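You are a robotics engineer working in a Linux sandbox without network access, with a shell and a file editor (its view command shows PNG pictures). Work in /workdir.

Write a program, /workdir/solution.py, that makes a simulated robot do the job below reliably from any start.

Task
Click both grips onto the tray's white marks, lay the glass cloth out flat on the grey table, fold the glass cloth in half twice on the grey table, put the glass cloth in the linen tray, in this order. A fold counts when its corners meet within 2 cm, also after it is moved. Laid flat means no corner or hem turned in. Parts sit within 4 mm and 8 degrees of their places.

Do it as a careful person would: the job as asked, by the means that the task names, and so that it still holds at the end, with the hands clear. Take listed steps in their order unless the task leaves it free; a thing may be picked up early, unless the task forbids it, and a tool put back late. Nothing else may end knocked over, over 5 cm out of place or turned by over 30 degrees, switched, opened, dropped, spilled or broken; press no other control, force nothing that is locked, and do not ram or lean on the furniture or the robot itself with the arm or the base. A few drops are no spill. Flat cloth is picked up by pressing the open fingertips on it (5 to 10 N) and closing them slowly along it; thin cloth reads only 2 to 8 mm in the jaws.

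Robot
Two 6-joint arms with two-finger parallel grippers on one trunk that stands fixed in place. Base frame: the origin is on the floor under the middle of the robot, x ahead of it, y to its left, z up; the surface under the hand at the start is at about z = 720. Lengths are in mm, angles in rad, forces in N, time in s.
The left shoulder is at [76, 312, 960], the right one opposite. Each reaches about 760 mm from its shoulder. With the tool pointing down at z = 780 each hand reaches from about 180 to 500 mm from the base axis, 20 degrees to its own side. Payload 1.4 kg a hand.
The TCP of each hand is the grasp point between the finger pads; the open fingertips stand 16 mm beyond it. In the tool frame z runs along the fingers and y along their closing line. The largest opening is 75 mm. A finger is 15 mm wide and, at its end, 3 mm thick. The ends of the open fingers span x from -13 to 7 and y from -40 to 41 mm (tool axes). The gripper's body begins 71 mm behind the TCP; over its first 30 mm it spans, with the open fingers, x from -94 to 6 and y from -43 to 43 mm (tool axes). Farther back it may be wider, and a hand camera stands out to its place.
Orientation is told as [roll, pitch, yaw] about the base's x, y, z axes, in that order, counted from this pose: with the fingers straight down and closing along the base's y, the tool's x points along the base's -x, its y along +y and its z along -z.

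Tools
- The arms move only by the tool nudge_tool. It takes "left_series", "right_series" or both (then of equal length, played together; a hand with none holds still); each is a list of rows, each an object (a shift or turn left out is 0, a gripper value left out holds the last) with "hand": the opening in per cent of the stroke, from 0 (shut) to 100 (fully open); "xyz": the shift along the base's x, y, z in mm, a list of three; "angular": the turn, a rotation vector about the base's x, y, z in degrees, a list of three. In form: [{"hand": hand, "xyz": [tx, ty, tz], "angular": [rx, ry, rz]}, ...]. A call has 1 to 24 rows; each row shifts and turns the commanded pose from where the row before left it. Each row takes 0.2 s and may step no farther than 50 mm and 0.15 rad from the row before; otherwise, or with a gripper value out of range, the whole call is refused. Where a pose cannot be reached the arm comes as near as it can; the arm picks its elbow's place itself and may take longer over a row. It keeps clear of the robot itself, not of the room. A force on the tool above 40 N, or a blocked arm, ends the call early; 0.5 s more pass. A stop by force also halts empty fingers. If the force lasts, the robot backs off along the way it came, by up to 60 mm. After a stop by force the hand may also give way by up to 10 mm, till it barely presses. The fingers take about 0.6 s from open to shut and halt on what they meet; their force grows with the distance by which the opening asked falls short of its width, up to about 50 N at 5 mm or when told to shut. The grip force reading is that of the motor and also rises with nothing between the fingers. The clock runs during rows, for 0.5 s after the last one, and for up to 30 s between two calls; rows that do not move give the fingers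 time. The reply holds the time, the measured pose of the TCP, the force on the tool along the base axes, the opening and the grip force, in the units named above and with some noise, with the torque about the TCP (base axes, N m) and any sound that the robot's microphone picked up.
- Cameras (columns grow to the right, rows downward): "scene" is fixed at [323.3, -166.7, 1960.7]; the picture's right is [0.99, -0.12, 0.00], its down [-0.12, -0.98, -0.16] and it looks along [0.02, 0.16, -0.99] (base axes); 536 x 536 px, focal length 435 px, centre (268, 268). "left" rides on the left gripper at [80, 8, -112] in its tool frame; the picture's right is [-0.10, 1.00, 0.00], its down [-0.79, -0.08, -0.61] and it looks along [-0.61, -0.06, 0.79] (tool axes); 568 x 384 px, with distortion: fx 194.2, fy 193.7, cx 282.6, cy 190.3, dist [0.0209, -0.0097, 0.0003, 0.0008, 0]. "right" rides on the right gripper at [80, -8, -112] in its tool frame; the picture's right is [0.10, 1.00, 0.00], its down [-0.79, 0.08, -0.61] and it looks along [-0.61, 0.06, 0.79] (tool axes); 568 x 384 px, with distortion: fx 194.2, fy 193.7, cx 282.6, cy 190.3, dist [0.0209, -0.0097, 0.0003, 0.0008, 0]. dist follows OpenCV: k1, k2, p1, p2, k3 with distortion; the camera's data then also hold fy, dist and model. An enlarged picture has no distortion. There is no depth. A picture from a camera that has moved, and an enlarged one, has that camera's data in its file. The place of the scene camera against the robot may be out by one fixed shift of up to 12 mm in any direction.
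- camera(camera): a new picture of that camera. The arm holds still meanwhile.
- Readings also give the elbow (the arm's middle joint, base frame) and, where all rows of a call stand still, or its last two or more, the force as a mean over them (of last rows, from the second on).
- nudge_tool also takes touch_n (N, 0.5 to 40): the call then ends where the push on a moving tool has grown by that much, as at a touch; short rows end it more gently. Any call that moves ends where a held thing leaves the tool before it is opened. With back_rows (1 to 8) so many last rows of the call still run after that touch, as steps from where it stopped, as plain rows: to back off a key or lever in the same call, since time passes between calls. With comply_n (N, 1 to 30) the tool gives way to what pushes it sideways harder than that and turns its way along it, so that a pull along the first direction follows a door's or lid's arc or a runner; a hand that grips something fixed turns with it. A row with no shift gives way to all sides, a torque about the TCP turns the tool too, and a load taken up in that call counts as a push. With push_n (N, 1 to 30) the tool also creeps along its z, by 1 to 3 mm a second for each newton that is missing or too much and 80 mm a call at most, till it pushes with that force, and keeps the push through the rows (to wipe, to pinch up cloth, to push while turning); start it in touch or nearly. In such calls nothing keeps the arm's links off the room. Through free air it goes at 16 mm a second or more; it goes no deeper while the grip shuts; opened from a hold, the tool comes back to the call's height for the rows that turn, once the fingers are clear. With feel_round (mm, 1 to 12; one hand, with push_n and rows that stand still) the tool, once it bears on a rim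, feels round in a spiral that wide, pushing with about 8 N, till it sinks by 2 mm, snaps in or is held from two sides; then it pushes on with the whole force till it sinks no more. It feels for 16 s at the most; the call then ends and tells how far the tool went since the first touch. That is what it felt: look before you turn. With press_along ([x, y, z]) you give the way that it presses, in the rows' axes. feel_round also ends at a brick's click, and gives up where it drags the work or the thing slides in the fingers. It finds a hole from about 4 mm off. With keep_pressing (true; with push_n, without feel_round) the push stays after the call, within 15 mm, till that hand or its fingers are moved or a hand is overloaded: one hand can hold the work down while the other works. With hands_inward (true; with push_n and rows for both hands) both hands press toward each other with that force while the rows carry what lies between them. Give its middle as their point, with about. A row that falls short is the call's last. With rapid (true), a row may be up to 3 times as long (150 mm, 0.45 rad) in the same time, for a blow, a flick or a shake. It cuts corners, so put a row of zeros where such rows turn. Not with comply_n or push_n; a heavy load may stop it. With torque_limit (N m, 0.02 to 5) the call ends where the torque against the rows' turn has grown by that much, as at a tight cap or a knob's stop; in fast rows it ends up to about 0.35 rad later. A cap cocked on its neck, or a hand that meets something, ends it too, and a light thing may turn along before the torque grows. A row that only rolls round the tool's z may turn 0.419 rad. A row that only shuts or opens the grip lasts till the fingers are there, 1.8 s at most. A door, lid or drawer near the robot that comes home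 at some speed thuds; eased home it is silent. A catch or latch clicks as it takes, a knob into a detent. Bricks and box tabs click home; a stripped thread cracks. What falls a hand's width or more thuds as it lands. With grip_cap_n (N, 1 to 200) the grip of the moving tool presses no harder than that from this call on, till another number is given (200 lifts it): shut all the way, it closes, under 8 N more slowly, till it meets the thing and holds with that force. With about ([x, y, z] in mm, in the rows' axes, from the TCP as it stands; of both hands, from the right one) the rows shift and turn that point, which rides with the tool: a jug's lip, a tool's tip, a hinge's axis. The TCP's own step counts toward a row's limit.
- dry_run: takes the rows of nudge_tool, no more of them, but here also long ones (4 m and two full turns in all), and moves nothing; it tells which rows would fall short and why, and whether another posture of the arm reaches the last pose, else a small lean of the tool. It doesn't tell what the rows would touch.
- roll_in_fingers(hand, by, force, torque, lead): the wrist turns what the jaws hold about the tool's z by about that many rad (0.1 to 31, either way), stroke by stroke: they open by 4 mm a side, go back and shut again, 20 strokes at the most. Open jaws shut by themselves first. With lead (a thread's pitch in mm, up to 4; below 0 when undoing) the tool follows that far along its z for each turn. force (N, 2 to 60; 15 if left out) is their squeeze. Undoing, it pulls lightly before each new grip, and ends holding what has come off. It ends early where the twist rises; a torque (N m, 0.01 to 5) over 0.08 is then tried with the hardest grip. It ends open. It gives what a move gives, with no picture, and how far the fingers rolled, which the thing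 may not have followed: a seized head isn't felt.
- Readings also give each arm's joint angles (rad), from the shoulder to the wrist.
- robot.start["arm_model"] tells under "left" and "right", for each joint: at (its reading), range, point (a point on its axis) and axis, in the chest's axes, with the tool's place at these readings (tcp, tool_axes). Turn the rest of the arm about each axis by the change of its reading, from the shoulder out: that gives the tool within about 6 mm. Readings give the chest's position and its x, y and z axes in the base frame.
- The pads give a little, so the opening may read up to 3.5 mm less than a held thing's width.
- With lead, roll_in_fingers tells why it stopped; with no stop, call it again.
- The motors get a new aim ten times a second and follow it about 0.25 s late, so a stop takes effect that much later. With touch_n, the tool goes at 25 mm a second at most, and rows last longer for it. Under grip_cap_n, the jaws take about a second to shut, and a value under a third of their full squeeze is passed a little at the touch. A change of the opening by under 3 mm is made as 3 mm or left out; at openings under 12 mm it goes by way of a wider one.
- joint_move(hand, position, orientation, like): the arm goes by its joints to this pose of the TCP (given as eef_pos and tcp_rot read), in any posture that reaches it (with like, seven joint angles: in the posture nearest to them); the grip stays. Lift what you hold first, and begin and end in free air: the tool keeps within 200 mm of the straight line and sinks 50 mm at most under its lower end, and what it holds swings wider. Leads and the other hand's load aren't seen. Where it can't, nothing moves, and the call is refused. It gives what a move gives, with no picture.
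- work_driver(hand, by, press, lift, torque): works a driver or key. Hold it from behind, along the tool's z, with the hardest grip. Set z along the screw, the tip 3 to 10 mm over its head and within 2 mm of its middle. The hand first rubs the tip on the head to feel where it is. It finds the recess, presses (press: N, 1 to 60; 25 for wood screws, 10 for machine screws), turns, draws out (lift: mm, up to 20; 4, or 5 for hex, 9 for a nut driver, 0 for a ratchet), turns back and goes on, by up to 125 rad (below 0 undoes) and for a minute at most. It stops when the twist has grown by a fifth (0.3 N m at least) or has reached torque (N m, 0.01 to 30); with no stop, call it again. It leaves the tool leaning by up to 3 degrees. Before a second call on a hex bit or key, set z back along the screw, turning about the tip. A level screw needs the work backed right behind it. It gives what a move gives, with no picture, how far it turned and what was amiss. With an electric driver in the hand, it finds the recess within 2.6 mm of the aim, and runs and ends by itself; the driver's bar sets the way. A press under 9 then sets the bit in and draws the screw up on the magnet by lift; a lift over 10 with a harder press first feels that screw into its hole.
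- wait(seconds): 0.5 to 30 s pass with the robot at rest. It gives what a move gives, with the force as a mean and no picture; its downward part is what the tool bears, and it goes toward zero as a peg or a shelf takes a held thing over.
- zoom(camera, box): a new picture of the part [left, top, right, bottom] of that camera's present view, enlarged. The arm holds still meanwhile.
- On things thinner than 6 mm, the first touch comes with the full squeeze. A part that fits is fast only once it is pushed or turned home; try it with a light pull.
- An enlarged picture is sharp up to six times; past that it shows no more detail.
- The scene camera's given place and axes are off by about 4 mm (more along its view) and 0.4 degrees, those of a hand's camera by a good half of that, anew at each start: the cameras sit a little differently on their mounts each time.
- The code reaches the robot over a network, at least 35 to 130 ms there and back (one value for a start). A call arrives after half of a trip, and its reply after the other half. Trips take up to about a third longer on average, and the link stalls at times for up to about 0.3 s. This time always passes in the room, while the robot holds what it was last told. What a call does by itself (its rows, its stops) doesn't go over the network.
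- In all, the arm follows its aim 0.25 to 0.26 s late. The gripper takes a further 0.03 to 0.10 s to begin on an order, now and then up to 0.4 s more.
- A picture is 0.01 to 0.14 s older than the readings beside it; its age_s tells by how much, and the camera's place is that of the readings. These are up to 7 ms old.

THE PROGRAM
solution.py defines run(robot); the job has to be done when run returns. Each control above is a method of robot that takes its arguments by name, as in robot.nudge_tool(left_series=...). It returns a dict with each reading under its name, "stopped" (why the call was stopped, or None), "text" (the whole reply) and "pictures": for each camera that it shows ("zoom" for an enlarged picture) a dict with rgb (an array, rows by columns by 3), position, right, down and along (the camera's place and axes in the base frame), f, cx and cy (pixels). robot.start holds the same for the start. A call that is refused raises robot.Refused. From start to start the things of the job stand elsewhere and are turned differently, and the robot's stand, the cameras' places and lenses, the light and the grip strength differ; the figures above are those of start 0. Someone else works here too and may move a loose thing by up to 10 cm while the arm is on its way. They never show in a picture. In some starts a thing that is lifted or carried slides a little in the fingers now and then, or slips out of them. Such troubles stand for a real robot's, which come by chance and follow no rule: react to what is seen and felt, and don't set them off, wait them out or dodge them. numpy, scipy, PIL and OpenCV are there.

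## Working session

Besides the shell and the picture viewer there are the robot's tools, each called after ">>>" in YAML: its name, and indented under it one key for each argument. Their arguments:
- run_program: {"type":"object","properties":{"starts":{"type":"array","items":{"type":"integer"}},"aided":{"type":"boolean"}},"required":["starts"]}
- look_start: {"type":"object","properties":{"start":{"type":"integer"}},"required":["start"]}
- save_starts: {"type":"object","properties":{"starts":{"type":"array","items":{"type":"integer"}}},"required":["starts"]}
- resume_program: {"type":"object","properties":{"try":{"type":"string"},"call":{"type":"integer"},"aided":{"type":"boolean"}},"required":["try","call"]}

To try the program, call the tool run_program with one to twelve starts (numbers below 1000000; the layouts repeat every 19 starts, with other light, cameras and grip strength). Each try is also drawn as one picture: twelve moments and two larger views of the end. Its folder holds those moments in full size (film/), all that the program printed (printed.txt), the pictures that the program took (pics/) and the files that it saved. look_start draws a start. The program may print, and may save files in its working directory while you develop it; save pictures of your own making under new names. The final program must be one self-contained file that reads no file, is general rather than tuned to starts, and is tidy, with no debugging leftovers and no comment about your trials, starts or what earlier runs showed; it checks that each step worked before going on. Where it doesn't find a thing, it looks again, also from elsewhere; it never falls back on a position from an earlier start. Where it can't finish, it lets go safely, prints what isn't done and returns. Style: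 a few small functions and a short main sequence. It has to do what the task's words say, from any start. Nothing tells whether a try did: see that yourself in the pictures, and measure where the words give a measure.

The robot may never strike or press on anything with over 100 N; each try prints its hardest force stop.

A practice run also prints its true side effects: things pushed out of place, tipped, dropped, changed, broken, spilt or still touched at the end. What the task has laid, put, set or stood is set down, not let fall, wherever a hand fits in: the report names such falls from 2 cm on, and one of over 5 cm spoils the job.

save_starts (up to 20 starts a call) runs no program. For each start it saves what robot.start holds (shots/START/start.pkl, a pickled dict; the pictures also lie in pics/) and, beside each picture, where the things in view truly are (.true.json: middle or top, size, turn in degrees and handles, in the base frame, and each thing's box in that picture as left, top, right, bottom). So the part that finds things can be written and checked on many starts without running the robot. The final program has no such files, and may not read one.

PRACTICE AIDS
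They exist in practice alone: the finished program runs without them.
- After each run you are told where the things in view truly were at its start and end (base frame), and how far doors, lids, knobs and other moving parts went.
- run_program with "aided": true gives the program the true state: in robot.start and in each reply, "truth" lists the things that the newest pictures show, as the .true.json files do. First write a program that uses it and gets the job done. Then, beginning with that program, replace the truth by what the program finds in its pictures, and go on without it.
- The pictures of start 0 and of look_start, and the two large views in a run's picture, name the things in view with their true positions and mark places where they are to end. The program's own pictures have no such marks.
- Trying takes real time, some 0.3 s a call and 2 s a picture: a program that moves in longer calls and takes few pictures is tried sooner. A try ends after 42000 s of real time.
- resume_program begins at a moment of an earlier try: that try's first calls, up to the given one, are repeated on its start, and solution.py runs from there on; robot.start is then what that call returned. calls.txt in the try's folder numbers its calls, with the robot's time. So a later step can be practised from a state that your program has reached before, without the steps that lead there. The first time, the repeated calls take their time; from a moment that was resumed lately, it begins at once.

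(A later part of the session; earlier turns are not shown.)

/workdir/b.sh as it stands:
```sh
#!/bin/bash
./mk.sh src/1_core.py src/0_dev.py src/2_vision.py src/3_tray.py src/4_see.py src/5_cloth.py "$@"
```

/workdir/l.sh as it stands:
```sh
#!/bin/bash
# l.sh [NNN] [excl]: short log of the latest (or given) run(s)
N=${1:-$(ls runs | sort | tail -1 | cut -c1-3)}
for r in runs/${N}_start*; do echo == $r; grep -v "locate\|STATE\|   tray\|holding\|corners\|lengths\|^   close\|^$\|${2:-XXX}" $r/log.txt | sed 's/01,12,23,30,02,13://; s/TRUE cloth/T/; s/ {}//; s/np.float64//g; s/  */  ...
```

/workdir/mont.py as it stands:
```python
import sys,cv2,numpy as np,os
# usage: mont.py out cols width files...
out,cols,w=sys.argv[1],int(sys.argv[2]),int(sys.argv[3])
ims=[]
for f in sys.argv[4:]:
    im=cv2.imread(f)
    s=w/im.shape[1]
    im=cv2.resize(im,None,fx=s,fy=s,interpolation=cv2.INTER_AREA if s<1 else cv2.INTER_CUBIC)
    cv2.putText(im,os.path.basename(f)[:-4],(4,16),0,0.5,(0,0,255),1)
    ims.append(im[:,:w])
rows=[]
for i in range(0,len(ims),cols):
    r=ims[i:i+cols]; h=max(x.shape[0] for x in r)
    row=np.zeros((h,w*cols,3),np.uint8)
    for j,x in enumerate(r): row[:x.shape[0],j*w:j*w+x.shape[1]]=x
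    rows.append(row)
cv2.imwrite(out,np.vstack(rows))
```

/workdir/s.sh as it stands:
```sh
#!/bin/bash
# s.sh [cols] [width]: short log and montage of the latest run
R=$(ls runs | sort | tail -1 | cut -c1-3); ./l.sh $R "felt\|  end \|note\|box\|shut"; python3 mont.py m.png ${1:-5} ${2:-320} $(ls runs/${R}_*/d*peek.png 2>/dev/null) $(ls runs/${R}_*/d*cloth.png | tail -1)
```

```bash
cd /workdir; cat src/3_tray.py
```

```text
# ---------------------------------------------------------------- the tray and its grips

FLOOR, RIM, WALL = TABLE + 5, TABLE + 40, 4.0
GRIP_LENGTH, GRIP_WIDTH, GRIP_HEIGHT = 80.0, 14.0, 22.0
SLOT = 12.0  # how far a grip goes down over the rim
GRASP = 20.0  # from a held grip's foot up to the TCP
CARRY = RIM + GRASP + 9
NEAR, FAR = -1, 1


class Tray(namedtuple("Tray", "centre yaw bare")):
    """The tray's place, and the sides whose white marks are in view."""

    HALF = np.array([165.0, 125.0])

    def point(self, along, across, z):
        return at(self.centre, z) + along * heading(self.yaw) + across * heading(self.yaw + 90)

    def local(self, places):
        return (places - at(self.centre, 0)) @ np.c_[heading(self.yaw), heading(self.yaw + 90)]

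    def mark(self, side):
        return self.point(side * (self.HALF[0] - WALL / 2), 0, RIM)

    def right_edge(self):
        return min(self.point(end * self.HALF[0], -self.HALF[1], 0)[1] for end in (NEAR, FAR))

    def level_under(self, place):
        """The height at which a grip's foot stands there."""
        beyond = (np.abs(self.local(place)) - self.HALF).max()
        return FLOOR if beyond < -8 else TABLE if beyond > 6 else RIM - SLOT + 2

    def outline(self, view):
        """The yellow silhouette: the rim where a wall is seen from within, else the wall's shaded foot, and the marks' ends."""
        radius, points, tangents = 20.0, [], []
        for quarter, signs in enumerate(((1, 1), (-1, 1), (-1, -1), (1, -1))):
            hub, start = self.point(*(self.HALF - radius) * signs, 0), self.yaw + 90 * quarter
            steps = [(angle, 0.0) for angle in range(0, 90, 6)] + [(90, run) for run in np.arange(0, 2 * (self.HALF[quarter % 2] - radius), 2.0)]
            points += [hub + radius * heading(start + angle) + run * heading(start + 180) for angle, run in steps]
            tangents += [heading(start + angle + 90) for angle, _ in steps]
        points, tangents = np.array(points), np.array(tangents)
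        points[:, 2] = np.where(np.cross(tangents, view.centre - points)[:, 2] > 0, RIM - 1, TABLE + 9)
        yellow = np.abs(self.local(points)[:, 1]) > GRIP_LENGTH / 2 + 6
        pieces = [(points[yellow], tangents[yellow])]
        for side in self.bare:
            for end in (-1, 1):
                over = np.array([self.point(side * (self.HALF[0] - min(run, WALL)), end * GRIP_LENGTH / 2, RIM - max(run - WALL, 0)) for run in range(14)])
                pieces.append((over[:-1], -side * end * np.diff(over, axis=0)))
        return [np.vstack(part) for part in zip(*pieces)]


def find_tray(rig, bare=()):
    points = grid(at((450, 250), RIM), 400, step=4)
    yellow = biggest(ndimage.binary_opening(rig.look(points[100, 100], 400).sample(points, yellowness) > 0, iterations=2))
    if yellow.sum() * 16 < 2 * Tray.HALF.prod():
        raise Trouble("the tray is not in sight")
    centre, size, angle = cv2.minAreaRect(points[yellow][:, :2].astype(np.float32))
    rough = np.r_[centre, wrap(angle + 90 * (size[0] < size[1]), 180)]
    view = rig.look(centre, 210)

    def tray(change):
        return Tray(rough[:2] + change[:2], rough[2] + change[2], tuple(bare))

    change = align(*borders(yellowness(view.image)), lambda c: drawn(view, *tray(c).outline(view)), np.diag([15.0, 15.0, 5.0]) ** 2)[0]
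    print("   tray", tray(change).centre, round(tray(change).yaw, 2), [(t["centre"], t["yaw"] + 90) for t in true_things(rig, "linen tray") if "centre" in t])  # DEV
    return tray(change)


def find_grips(view, centre, half):
    """The middles and bearings of dark bars of a grip's size."""
    points = grid(centre, half, step=0.5)
    dark = view.sample(points, darkness)
    labels, count = ndimage.label(ndimage.binary_opening(dark > 0, iterations=7))
    found = []
    for label in range(1, count + 1):
        blob = points[labels == label]
        spreads, axes = np.linalg.eigh(np.cov(blob[:, :2].T))
        width, length = np.sqrt(12 * np.abs(spreads))
        if 10 < width < 32 and 68 < length < 100 and len(blob) / 4 > 0.85 * width * length and np.percentile(dark[labels == label], 85) > 0.12:
            print("      grip", blob.mean(0), round(width, 1), round(length, 1), round(bearing(axes[:, 1]), 1), round(np.percentile(dark[labels == label], 85), 2))  # DEV
            found.append((blob.mean(0), bearing(axes[:, 1])))
    return found


def astride(rig, place, line):
    """The left tool upright at a place, set to close across a line."""
    poses = [Pose(place, facing(wrap(line + 90, 180) - 90 + half)) for half in (0, 180)]
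    poses = [pose for pose in poses if rig.reaches("left", pose) and rig.reaches("left", raised(pose, 30))]
    if not poses:
        raise Trouble("a place on the tray is out of reach")
    return min(poses, key=lambda pose: abs(rig.arms["left"].solve(pose)[0][5]) + 0.2 * norm(turn_between(pose.rot, rig.pose("left").rot)))


def holds(rig, width):
    return abs(rig.width("left") - width + 1) < 2.5


def grasp(rig, goal, width):
    """Come down astride a thing of that width and shut the fingers on it."""
    rig.jaws(["left"], 34)
    rig.settle({"left": raised(goal, 26)}, within=2)
    rig.settle({"left": goal}, within=2, tries=1)
    rig.jaws(["left"], 0)
    if not holds(rig, width):
        raise Trouble("the fingers did not get hold")


def pick_grip(rig, tray, centre, line):
    """Take a grip by its middle and lift it just over the rim's height."""
    foot = tray.level_under(centre)
    goal = astride(rig, at(centre, foot + GRASP), line)
    rig.jaws(["left"], 60)
    for height in (100, 55):
        rig.travel({"left": raised(goal, height)})
        view = rig.locate("left", tray.outline, yellowness)
    seen = [grip for grip in find_grips(view, at(centre, foot + GRIP_HEIGHT / 2), 70) if norm((grip[0] - centre)[:2]) < 20]
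    if not seen:
        raise Trouble("the grip is no longer there")
    centre, line = seen[0]
    goal = Pose(at(centre, foot + GRASP), turn(np.radians(wrap(line - bearing(goal.rot[:, 0]), 180)) * UP) @ goal.rot)
    grasp(rig, goal, GRIP_WIDTH)
    rig.move({"left": Pose(at(centre, CARRY), goal.rot)}, step=20)


def held_middle(view, pose):
    """How far the middle of the held grip lies from the TCP, judged by its sides and its end under the camera."""
    line = bearing(-pose.rot[:, 0])
    top = grid(pose.pos - 27 * heading(line) + (GRIP_HEIGHT - GRASP - 1) * UP, (6, 16), line, 0.25)
    dark = biggest(view.sample(top, darkness) > 0)
    if abs(dark.mean() * 32 - GRIP_WIDTH) > 4:
        raise Trouble("the grip does not lie straight in the fingers")
    across = (top[dark].mean(0) - pose.pos) @ heading(line + 90)
    foot = grid(pose.pos - 40 * heading(line) + across * heading(line + 90) - GRASP * UP, (25, 16), line, 0.25)
    ends = np.where(biggest(view.sample(foot, darkness) > 0), (foot - pose.pos) @ heading(line), 0.0).min(0)
    along = np.sort(ends)[12] + GRIP_LENGTH / 2
    print("      held", round(along, 1), round(across, 1), "width", round(dark.mean() * 32, 1))  # DEV
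    return along * heading(line) + across * heading(line + 90)


def mark_middle(view, tray, side, line):
    """The middle of a white mark, judged by its end under the camera."""
    colours = view.sample(grid(tray.mark(side) - GRIP_LENGTH / 2 * heading(line) - UP, (15, 0.5), line, 0.25)).mean(1)
    whiteness = colours[:, 2] / (colours[:, 1] + 1)
    bare, white = np.median(whiteness[:12]), np.median(whiteness[-12:])
    print("      mark", round(15 - 30 * np.mean(whiteness > (bare + white) / 2), 1), round(bare, 2), round(white, 2))  # DEV
    if white - bare < 0.15:
        raise Trouble("the white mark is not in sight")
    return tray.mark(side) + (15 - 30 * np.mean(whiteness > (bare + white) / 2)) * heading(line)


def line_up(rig, tray, side):
    """Bring the held grip over a mark; gives the pose in which it would sit home."""
    over = astride(rig, at(tray.mark(side), CARRY), tray.yaw + 90)
    rig.travel({"left": Pose(over.pos - 45 * side * heading(tray.yaw), over.rot)})
    view, along = rig.locate("left", tray.outline, yellowness), -over.rot[:, 0]
    seat = mark_middle(view, tray, side, bearing(along)) - held_middle(view, rig.pose("left")) + (GRASP - SLOT) * UP
    rig.settle({"left": Pose(seat + (SLOT + 7) * UP, over.rot)}, within=2.5)
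    before = rig.pose("left").pos
    rig.locate("left", tray._replace(bare=[other for other in tray.bare if other != side]).outline, yellowness)
    return Pose(seat + along * (along @ (rig.pose("left").pos - before)), over.rot)


def slot_on(rig, seat):
    """Lower the held grip over the rim; where it lands on the rim's top, try a little to each side."""
    for offset in (0, 1.4, -1.4, 2.8, -2.8):
        goal = Pose(seat.pos + offset * seat.rot[:, 1], seat.rot)
        rig.settle({"left": raised(goal, SLOT + 4)}, within=0.8)
        rig.glance("left"); true_grips(rig, "over")  # DEV
        for force in (2, 9):
            rig.press({"left": raised(goal, 5)}, force)
            print(f"      in {offset} {force}", rig.pose('left').pos - goal.pos)  # DEV
            if rig.pose("left").pos[2] < seat.pos[2] + 0.6 * SLOT:
                return goal
    raise Trouble("the grip would not go over the rim")


def press_home(rig, seat, clicks):
    """Press till the grip snaps, which it does only right on its mark."""
    for offset in (0, 2.5, -2.5, 5, -5):
        goal = Pose(seat.pos + offset * seat.rot[:, 0], seat.rot)
        if rig.clicks == clicks:
            rig.settle({"left": raised(goal, 5)}, within=1.2, tries=3)
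        with suppress(Trouble):
            for force in (9, 16, 22, 27):
                if rig.clicks == clicks:
                    rig.press({"left": goal}, force)
                    print(f"      press {offset} {force}", rig.pose('left').pos - goal.pos, rig.now["left_contact_force"][2])  # DEV


def fit_grip(rig, tray, side):
    """Take the nearest loose grip and click it on; one that will not go on is stood back in the tray."""
    grips = find_grips(rig.look(tray.centre, 270), at(tray.centre, FLOOR + GRIP_HEIGHT / 2), 260)
    loose = [grip for grip in grips if all(norm(grip[0] - tray.mark(done)) > 45 for done in (NEAR, FAR) if done not in tray.bare)]
    if not loose:
        raise Trouble("no loose grip is in sight")
    pick_grip(rig, tray, *min(loose, key=lambda grip: (tray.level_under(grip[0]) == TABLE, norm(grip[0] - tray.mark(side)))))
    clicks, why = rig.clicks, "the grip did not snap on"
    try:
        press_home(rig, slot_on(rig, line_up(rig, tray, side)), clicks)
    except Trouble as trouble:
        why = str(trouble)
    if rig.clicks == clicks:
        if holds(rig, GRIP_WIDTH):
            places = at(rig.pose("left").pos, CARRY), tray.point(0, 0, CARRY), tray.point(0, 0, FLOOR + GRASP)
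            rig.move({"left": [Pose(place, rig.pose("left").rot) for place in places]}, step=15)
        raise Trouble(why)


def slide_tray(rig, tray, shift):
    """Slide the tray straight ahead or back by its left wall."""
    goal = astride(rig, tray.point(-50, Tray.HALF[1] - WALL / 2, RIM + 4), tray.yaw)
    rig.jaws(["left"], 34)
    rig.travel({"left": raised(goal, 60)})
    rig.locate("left", tray.outline, yellowness)
    grasp(rig, goal, WALL)
    rig.settle({"left": Pose(goal.pos + shift * heading(0), goal.rot)}, within=4, tries=2)


def shift_needed(rig, tray, side, margin):
    """How far ahead the tray has to go for a mark to be within reach by a margin."""
    for shift in range(0, 200, 5):
        with suppress(Trouble):
            astride(rig, at(tray.mark(side), CARRY) + side * (margin - shift) * heading(0), tray.yaw + 90)
            return -side * shift
    raise Trouble("the tray is out of reach")


def fit_grips(rig):
    """Click on the near grip and then the far one. The tray is slid so that each mark is within reach, and put back."""
    bare, shifted = [NEAR, FAR], 0.0
    for _ in range(14):
        try:
            tray = find_tray(rig, bare)
            true_grips(rig)  # DEV
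            shift = shift_needed(rig, tray, bare[0], 12) and shift_needed(rig, tray, bare[0], 25) if bare else -shifted
            if shift:
                slide_tray(rig, tray, shift)
                shifted += shift
            elif bare:
                fit_grip(rig, tray, bare[0])
                bare.pop(0)
            else:
                return
        except Trouble as trouble:
            print(f"Looking again: {trouble}.")
        let_go(rig, ["left"])
    raise Trouble("the grips would not go on")
```

```bash
cd /workdir; ./x4.py e2 "lambda rig: second(rig, 490.9, aside=-12)" 150_start41:2
```

```text
150_start41 resume at ['475', '468.7', 's', 'nudge_tool']
built
```

>>> resume_program:
  try: "150_start41"
  call: 475
  aided: true

```text
start 41: the program ran to its end; ended at 514 s after 57 calls; force stops 0; side effects: none; picture: runs/154_start41/film.png
truly, at the start (base frame, mm): linen tray middle [454.0, 299.0, 740.0], turned -93.0 degrees; tray grip middle [405.0, 321.0, 736.0], turned -93.0 degrees; tray grip middle [503.0, 276.0, 736.0], turned -93.0 degrees; glass cloth middle [489.0, -218.0, 738.0], its own corners [[434.0, -104.0, 721.0], [576.0, -128.0, 721.0], [482.0, -250.0, 743.0], [325.0, -310.0, 722.0]], 30% lying open; grey table top [597.0, -11.0, 720.0], turned -90.0 degrees; linen tray top [454.0, 299.0, 725.0], turned -3.0 degrees
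truly, at the end (base frame, mm): linen tray middle [598.0, 300.0, 740.0], turned -94.0 degrees; tray grip middle [436.0, 312.0, 759.0], turned -94.0 degrees; tray grip middle [761.0, 288.0, 759.0], turned -94.0 degrees; glass cloth middle [629.0, 316.0, 729.0], its own corners [[759.0, 381.0, 728.0], [758.0, 377.0, 726.0], [750.0, 373.0, 732.0], [753.0, 376.0, 729.0]], 26% lying open; grey table top [597.0, -11.0, 720.0], turned -90.0 degrees; linen tray top [598.0, 300.0, 725.0], turned -4.0 degrees
```

```bash
cd /workdir; ./s.sh 5 320
```

```text
== runs/154_start41
 T [[259, 498, 708], [262, 493, 705], [271, 496, 718], [266, 497, 711]] 0.25 734.0 [ 6.6 16.1 8.7 7.7 15.7 8.2]
 packet [343.8 394.5 722. ] [245.55870056152344, 156.41453552246094] 88.99491119384766
 lean 10
 peek out [[332, 529, 760]] c0 [259 498 708] 0-3 [-7 1 -3] 1-2 [ -9 -3 -13] 0-1 [-3 5 3] 3-2 [-5 1 -7]
 peek under [[333, 489, 728]] c0 [259 498 708] 0-3 [-7 1 -3] 1-2 [ -9 -3 -13] 0-1 [-3 5 3] 3-2 [-5 1 -7]
 peek up [[332, 491, 763]] c0 [259 502 725] 0-3 [-7 2 -2] 1-2 [ -8 2 -12] 0-1 [-4 3 7] 3-2 [-5 3 -3]
 lean 22.21761695247513
 wings 25 fwd,side,up [[17, -61, -12], [8, -67, -5], [-14, -62, -8], [-17, -57, -9]]
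 wings 110 fwd,side,up [[24, -59, -18], [1, -69, -8], [-20, -62, -10], [-27, -55, -14]]
 wings hang fwd,side,up [[19, -65, -11], [-35, -60, -7], [-46, -46, -12], [-47, -40, -12]]
 peek hang [] c0 [431 396 989] 0-3 [14 15 5] 1-2 [69 18 1] 0-1 [-55 0 4] 3-2 [0 3 0]
 wings 185 fwd,side,up [[31, -58, -12], [-7, -73, -2], [-35, -62, -11], [-39, -54, -12]]
 wings 90 fwd,side,up [[26, -52, -11], [-20, -65, -2], [-46, -50, -18], [-51, -41, -21]]
 peek 90 [] c0 [635 381 837] 0-3 [26 15 16] 1-2 [80 9 11] 0-1 [-48 16 8] 3-2 [ 6 10 3]
 wings 40 fwd,side,up [[19, -57, 1], [-1, -63, 9], [-36, -58, -14], [-42, -51, -16]]
 wings open fwd,side,up [[30, -72, -49], [32, -76, -47], [27, -70, -46], [23, -68, -43]]
 T [[759, 381, 728], [758, 377, 726], [750, 373, 732], [753, 376, 729]] 0.26 745.0 [ 4.6 10.8 5.2 7.9 12.7 5.9]
```

View /workdir/m.png

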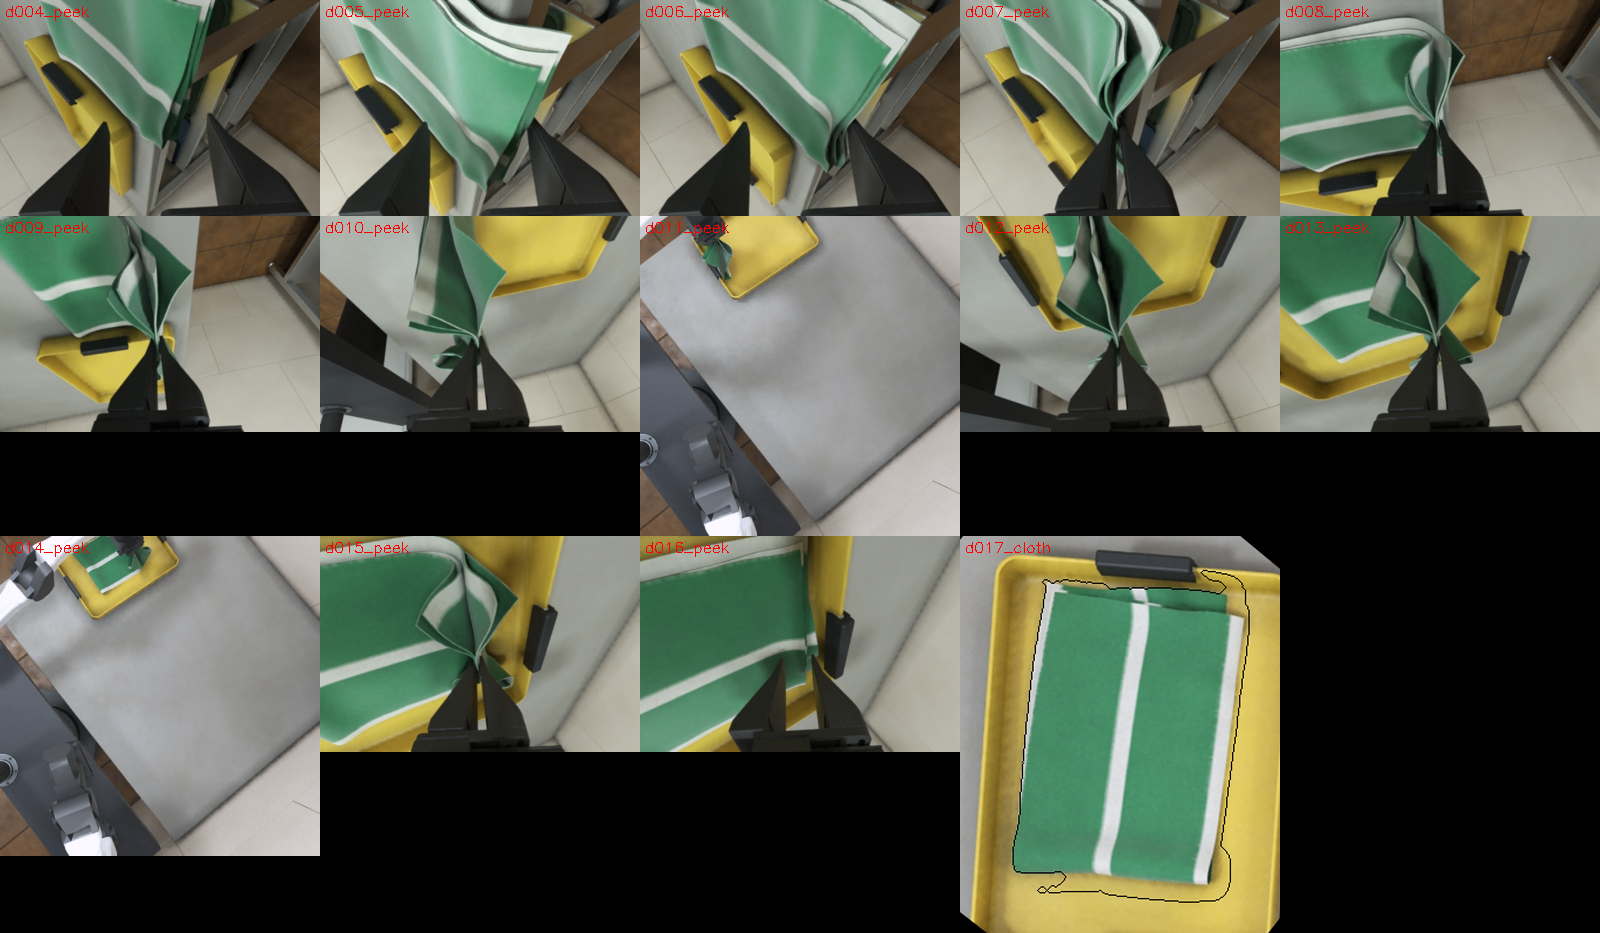

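```bash
cd /workdir; ls runs/154_start41 runs/150_start41 | head -60; python3 mont.py m.png 4 400 $(ls runs/150_start41/d*cloth.png | head -2) $(ls runs/154_start41/d*cloth.png)
```

```text
runs/150_start41:
calls.txt
d001_loc_left.png
d002_cloth.png
d003_loc_left.png
d004_loc_left.png
d005_peek.png
d006_cloth.png
d007_cloth.png
film
film.png
log.txt
pics
printed.txt
solution.py

runs/154_start41:
calls.txt
d001_cloth.png
d002_loc_left.png
d003_loc_left.png
d004_peek.png
d005_peek.png
d006_peek.png
d007_peek.png
d008_peek.png
d009_peek.png
d010_peek.png
d011_peek.png
d012_peek.png
d013_peek.png
d014_peek.png
d015_peek.png
d016_peek.png
d017_cloth.png
film
film.png
log.txt
pics
printed.txt
solution.py
```

View /workdir/m.png

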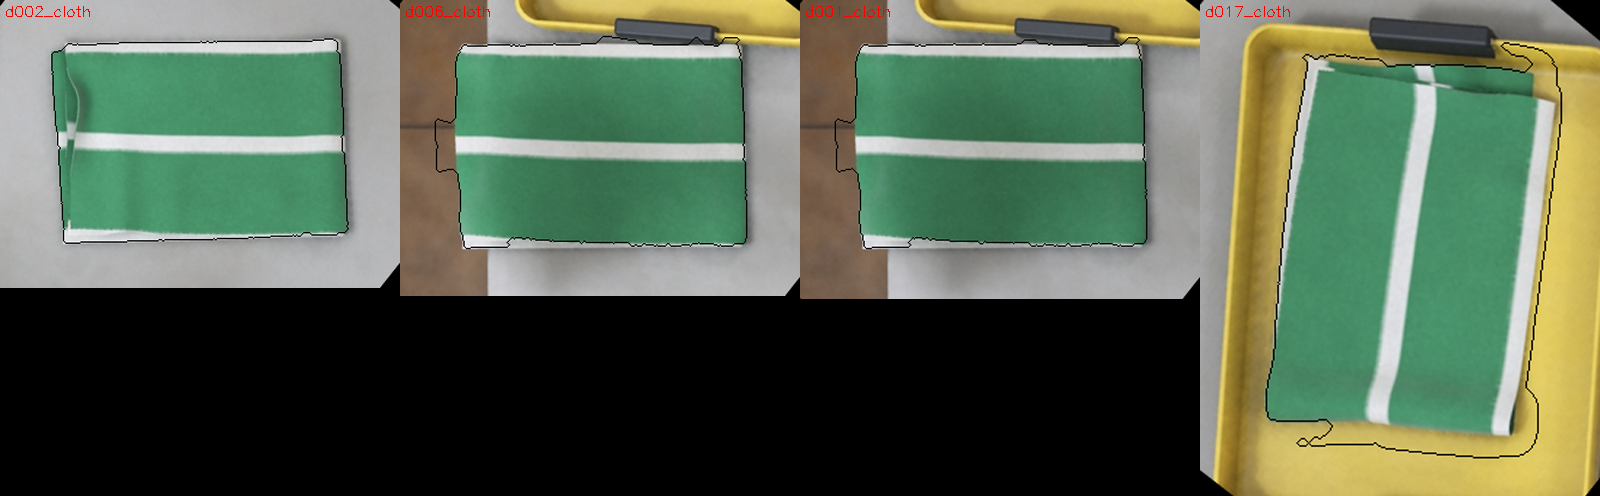

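```bash
cd /workdir; cp -r src src_old9; cat sec.sh; ./st.py 148; X="felt\|locate" ./sec.sh 148 fold1 54 | cut -c1-220
```

```text
#!/bin/bash
# sec.sh RUN step starts... : log of that step
R=$1; S=$2; shift 2
for s in "$@"; do echo == $s; awk -v s="STEP $S" '/^STEP/{f=($0==s)} f' runs/${R}_start$s/log.txt | grep -v "locate\|STATE\|   tray\|corners\|felt\|  end \|box\|${X:-XXX}" | sed 's/np.float64//g; s/array//g; s/  */ /g; s/01,12,23,30,02,13://; s/TRUE cloth/T/; s/; the commanded.*//' | cut -c1-${W:-170}; done
148_start48 t 514.5 grips ; spread 0.41 h63 ; spread w2.5 w2.8 0.99 h13 ; fold1 w1.6 w2.2 [-6,7,2][-8,7,1] 9/11 ; fold2 w6.8 [-7,11,-19][-11,9,-20] 23/25|9/12|30/22 ; uncurl [-4,2,-4][-8,-4,-12] 6/15|10/13|18/8 ; slide [-4,1,-5][-9,-3,-12] 6/15|9/13|19/9 ; stow !stopped in row 12 (right hand): the arm was b [-1,1,-5][-10,2,-11] 5/15|7/12|16/9 ; stow !stopped in row 12 (right hand): the force on [-2,1,-6][-11,0,-11] 6/16|7/10|15/10 ; slide [-3,1,-6][-10,-1,-11] 7/15|7/9|15/10 ; stow !stopped in row 13 (right hand): the force on [-3,1,-4][-11,-2,-10] 5/15|6/9|14/8 ; slide [-3,1,-5][-11,-3,-10] 6/15|7/9|14/9 ; stow !the fingers do not hold all four layers. ?
148_start49 t 547.1 grips ; spread 0.41 h64 ; spread w0.0 !the corner is no longer there. 0.44 h61 ; spread w2.2 w2.0 0.98 h9 ; fold1 w2.2 w2.2 [-10,0,2][-3,2,3] 10/5 ; fold2 w4.4 [0,5,-12][4,10,-16] 13/19|9/7|18/17 ; uncurl [1,3,-3][5,4,-8] 4/10|9/6|8/12 ; slide [1,2,-3][5,4,-8] 4/10|9/6|8/11 ; stow !the fingers do not hold all four layers. [5,2,-3][4,7,-8] 6/11|3/7|9/9 ; stow !the packet's end would not rise. [3,2,-4][3,6,-8] 5/10|3/5|9/8 ; slide [2,3,-4][2,6,-9] 5/11|3/5|10/7 ; stow !stopped in row 1 (right hand): the force on t [2,3,-2][1,3,-8] 4/9|3/5|7/6 ; slide ?
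148_start50 t 359.7 grips ; spread 0.42 h54 ; spread w2.6 w2.6 0.99 h8 ; fold1 w2.2 w2.2 [-9,1,1][-8,6,1] 9/10 ; fold2 w3.6 !a stripe is not in sight. [-18,8,-16][5,66,-11] 25/67|9/61|68/21 ; uncurl [-15,3,-5][0,4,-5] 16/6|9/9|12/10 ; slide [-15,4,-6][0,5,-6] 17/8|9/8|12/11 ; stow [15,9,-8][-47,-74,-3] 19/88|98/12|17/82
148_start51 t 390.2 grips ; spread 0.4 h64 ; spread w2.3 w2.6 0.97 h8 ; fold1 w1.3 w2.6 [-11,0,1][-10,7,0] 11/12 ; fold2 w4.0 !a stripe is not in sight. [-12,-11,-9][-5,-6,-11] 19/13|11/6|20/14 ; uncurl [-13,-14,-4][-5,-16,-7] 20/18|12/4|23/17 ; slide [-14,-13,-7][-6,-14,-9] 20/18|12/4|23/17 ; stow !a place is out of reach. [8,35,2][82,-61,5] 36/102|122/10|41/102
148_start52 t 459.4 grips ; spread 0.43 h62 ; spread w2.2 w2.2 !stopped in row 2 (right hand): the force on t 0.97 h15 ; spread w2.2 w2.2 0.97 h7 ; fold1 w2.2 w2.2 !stopped in row 11 (right hand): the force on [-60,40,0][-65,16,3] 72/67 ; fold2 !stopped in row 3 (right hand): the arm was bl [87,460,-3][82,436,0] 468/444|72/67|477/445 ; fold2 w5.8 [-12,4,-15][39,-33,-23] 20/56|70/14|30/61 ; uncurl [-10,4,-2][41,-38,-4] 11/56|74/9|18/64 ; slide [-11,3,-2][44,-33,-4] 12/55|73/9|18/62 ; stow !a place is out of reach. [-10,80,1][46,93,-7] 81/104|61/9|89/99
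148_start53 t 393.3 grips ; spread 0.41 h62 ; spread w2.7 w2.7 0.98 h8 ; fold1 w2.3 w2.7 [-10,0,1][-4,2,2] 10/5 ; fold2 w4.9 [2,10,-19][8,14,-20] 22/26|9/4|24/25 ; uncurl [4,5,-1][9,9,-4] 6/13|9/6|9/14 ; slide [4,4,-1][10,8,-6] 6/14|9/6|9/14 ; stow [11,-10,0][-26,-18,-4] 15/32|37/4|15/31
148_start54 t 230.7 grips ; spread 0.4 h65 ; spread w2.2 w2.2 0.98 h9 ; fold1 w2.3 w0.0 w0.0 w0.0 !the cloth's middle would not be pinched. [-291,27,0][-333,28,2] 292/334
148_start55 t 347.1 grips ; spread 0.41 h63 ; spread w2.5 w2.5 0.98 h7 ; fold1 w2.2 w2.2 [-7,0,2][-8,2,3] 7/9 ; fold2 w4.2 [5,-2,-1][2,4,-12] 5/13|6/15|12/11 ; uncurl [6,-1,-2][3,1,-5] 6/6|7/11|6/14 ; slide [6,-1,-2][3,2,-5] 6/6|7/11|7/14 ; stow !the fingers do not hold all four layers. [4,0,-2][-3,-1,-7] 4/8|6/14|11/11 ; stow !the hand camera does not see things where the ?
== 54
STEP fold1
 peek pressed [[449, 156, 737]] c0 [277 182 721] 0-3 [ 9 489 -2] 1-2 [ 11 485 0] 0-1 [-332 17 0] 3-2 [-330 13 2]
 peek gathered [[452, 155, 736]] c0 [298 190 721] 0-3 [ 32 496 -2] 1-2 [ -1 494 0] 0-1 [-299 17 0] 3-2 [-332 15 2]
 shut [([ 0.8, -2.2, 2.3])]
 peek pinched [2.3] [[447, 155, 753]] c0 [295 189 721] 0-3 [ 29 494 -2] 1-2 [-13 494 -1] 0-1 [-292 13 0] 3-2 [-334 13 1]
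 lopsided left 63.5 -49.0
 peek pressed [[446, -301, 737]] c0 [295 189 721] 0-3 [ 29 494 -2] 1-2 [-13 494 -1] 0-1 [-292 13 0] 3-2 [-334 13 1]
 peek gathered [[456, -301, 736]] c0 [295 189 721] 0-3 [ 29 494 -2] 1-2 [ -9 495 -1] 0-1 [-292 13 0] 3-2 [-330 14 1]
 shut [([ 3.8, -1.5, 1.5])]
 peek pinched [0.0] [[443, -303, 753]] c0 [297 192 721] 0-3 [ 45 489 -2] 1-2 [ 7 495 -1] 0-1 [-291 20 0] 3-2 [-329 26 1]
 RETRY middle right 0.0
 peek opened [[435, -300, 738]] c0 [297 192 721] 0-3 [ 40 494 -3] 1-2 [ -2 490 -1] 0-1 [-291 20 0] 3-2 [-333 16 2]
 peek pressed [[445, -301, 737]] c0 [297 192 721] 0-3 [ 40 494 -3] 1-2 [ -2 490 -1] 0-1 [-291 20 0] 3-2 [-333 16 2]
 peek gathered [[454, -301, 735]] c0 [297 192 721] 0-3 [ 41 493 -2] 1-2 [ 3 494 -1] 0-1 [-291 20 0] 3-2 [-329 21 1]
 shut [([-0.7, -2.7, 1.3])]
 peek pinched [0.0] [[442, -303, 754]] c0 [298 194 721] 0-3 [ 56 487 -2] 1-2 [ 18 495 -1] 0-1 [-291 26 0] 3-2 [-329 34 1]
 RETRY middle right 0.0
 peek opened [[433, -301, 738]] c0 [298 194 721] 0-3 [ 52 492 -3] 1-2 [ 9 491 -1] 0-1 [-291 26 0] 3-2 [-334 25 2]
 peek pressed [[434, -299, 737]] c0 [298 194 721] 0-3 [ 52 492 -3] 1-2 [ 9 491 -1] 0-1 [-291 26 0] 3-2 [-334 25 2]
 peek gathered [[441, -300, 736]] c0 [298 194 721] 0-3 [ 54 490 -2] 1-2 [ 17 495 -1] 0-1 [-291 26 0] 3-2 [-328 31 1]
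 shut [([-0.4, -0.5, 2.2])]
 peek pinched [0.0] [[432, -299, 759]] c0 [299 194 721] 0-3 [ 58 488 -2] 1-2 [ 21 495 -1] 0-1 [-291 27 0] 3-2 [-328 34 1]
 RETRY middle right 0.0
 peek opened [[422, -300, 737]] c0 [299 194 721] 0-3 [ 55 491 -3] 1-2 [ 12 492 -1] 0-1 [-290 27 0] 3-2 [-333 28 2]
Looking again: the cloth's middle would not be pinched.
 T [[298, 195, 721], [589, 168, 721], [577, -325, 722], [244, -297, 724]] 0.96 745.0  [292.2 493.1 334.2 495. 590.1 579. ] {}
 flat? [497.6 331.6 491.1 291.9] [589.5 578.6] 0.955
```

```bash
cd /workdir; grep -n "note\|STEP\|Looking\|holding\|tray \[" runs/148_start52/log.txt | cut -c1-260 | head -50; grep -n "truly, at the start" -r runs/148_start52/printed.txt | head -2; cat shots/52/pics/*scene.true.json | head -c 1500
```

```text
1:   tray [453.2 218.5] 6.21 [([449.0, 234.0, 740.0], 6.0)]
10:   tray [453.1 218.2] 6.21 [([449.0, 234.0, 740.0], 6.0)]
15:STEP spread
20:   tray [453.1 218.2] 6.21 [([449.0, 234.0, 740.0], 6.0)]
25:STEP spread
44:   note: 122.9 ['stopped in row 2 (right hand): the force on the tool passed its limit at 52 N (the readings are from after the stop); the commanded pose is now the me']
45:Looking again: stopped in row 2 (right hand): the force on the tool passed its limit at 52 N (the readings are from after the stop); the commanded pose is now the measured one.
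46:   tray [453.1 218.2] 6.22 [([449.0, 234.0, 740.0], 6.0)]
52:STEP spread
66:   note: 178.7 ['stopped in row 5 (left hand): the held thing left the tool; the commanded pose is now the measured one']
72:   tray [453.2 218.2] 6.19 [([449.0, 234.0, 740.0], 6.0)]
78:STEP fold1
98:      holding right [ 262.  -454.9  911.5] -7 -20
100:      holding right [ 268.  -454.9  902.5] 0 -20
101:      holding right [ 345.  -454.9  874.5] 0 -5
102:   note: 267.0 ['stopped in row 11 (right hand): the force on the tool passed its limit at 40 N (the readings are from after the stop); the commanded pose is now the m']
103:Looking again: stopped in row 11 (right hand): the force on the tool passed its limit at 40 N (the readings are from after the stop); the commanded pose is now the measured one.
104:   tray [453.1 218.2] 6.19 [([449.0, 234.0, 740.0], 6.0)]
108:STEP fold2
109:      holding right [ 289.6 -450.6  737.5] 0 -20
111:   note: 279.2 ['the right forearm leant on something, up to 17 N', 'stopped in row 3 (right hand): the arm was blocked; the commanded pose is now the measured one']
112:Looking again: stopped in row 3 (right hand): the arm was blocked; the commanded pose is now the measured one.
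113:   tray [453.2 218.2] 6.2 [([449.0, 234.0, 740.0], 6.0)]
117:STEP fold2
118:      holding right [ 289.5 -450.6  737.5] 0 -15
121:      holding right [ 289.5 -450.6  745.5] 0 -15
122:      holding right [ 289.5 -450.6  737.5] 0 -15
130:      holding right [ 299.  -400.5  806.5] 0 -10
137:   tray [453.1 218.2] 6.22 [([449.0, 234.0, 740.0], 6.0)]
141:STEP uncurl
150:   tray [453.1 218.2] 6.23 [([449.0, 234.0, 740.0], 6.0)]
154:STEP slide
157:   tray [453.1 218.2] 6.2 [([449.0, 234.0, 740.0], 6.0)]
161:STEP stow
171:   note: 404.7 ['stopped in row 4 (right hand): the held thing left the tool; the commanded pose is now the measured one']
176:   note: 417.6 ['stopped in row 3 (right hand): the held thing left the tool; the commanded pose is now the measured one']
181:   note: 430.4 ['stopped in row 4 (right hand): the held thing left the tool; the commanded pose is now the measured one']
186:      holding left [ 402.5 -123.6  855.6] 14 15
187:      holding left [ 402.1 -133.6  936.5] 7 25
188:      holding left [ 402.1 -133.6 1021.5] -7 25
189:   note: 452.0 ["left hand out of reach, approached as far as the arm can: row 12 (row 12: the arm can't take that pose from this posture; short by 17.0 mm and 0.105 r"]
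190:Looking again: a place is out of reach.
191:   tray [453.1 218.2] 6.19 [([449.0, 234.0, 740.0], 6.0)]
{"time_s": 0.0, "things": [{"name": "linen tray", "centre": [449.0, 234.0, 740.0], "size": [250.0, 330.0, 40.0], "yaw": -84.0, "tilt": 0, "foot_top_z": [720.0, 760.0], "box": [188, 139, 316, 267]}, {"name": "tray grip", "centre": [398.0, 249.0, 736.0], "size": [80.0, 14.0, 22.0], "yaw": -84.0, "tilt": 0, "foot_top_z": [725.0, 747.0], "box": [226, 201, 249, 221]}, {"name": "tray grip", "centre": [501.0, 220.0, 736.0], "size": [80.0, 14.0, 22.0], "yaw": -84.0, "tilt": 0, "foot_top_z": [725.0, 747.0], "box": [257, 184, 279, 205]}, {"name": "glass cloth", "centre": [489.0, -268.0, 738.0], "corners": [[434.0, -154.0, 721.0], [325.0, -360.0, 722.0], [486.0, -425.0, 748.0], [576.0, -178.0, 721.0]], "top_z": 784.0, "own_corners": [[434.0, -154.0, 721.0], [576.0, -178.0, 721.0], [482.0, -300.0, 743.0], [325.0, -360.0, 722.0]], "lies_open": 0.3, "box": [359, 268, 425, 373]}, {"name": "grey table", "top": [597.0, -61.0, 720.0], "size": [950.0, 780.0], "yaw": -90.0}, {"name": "linen tray", "top": [449.0, 234.0, 725.0], "size": [322.0, 242.0], "yaw": 6.0}]}
```

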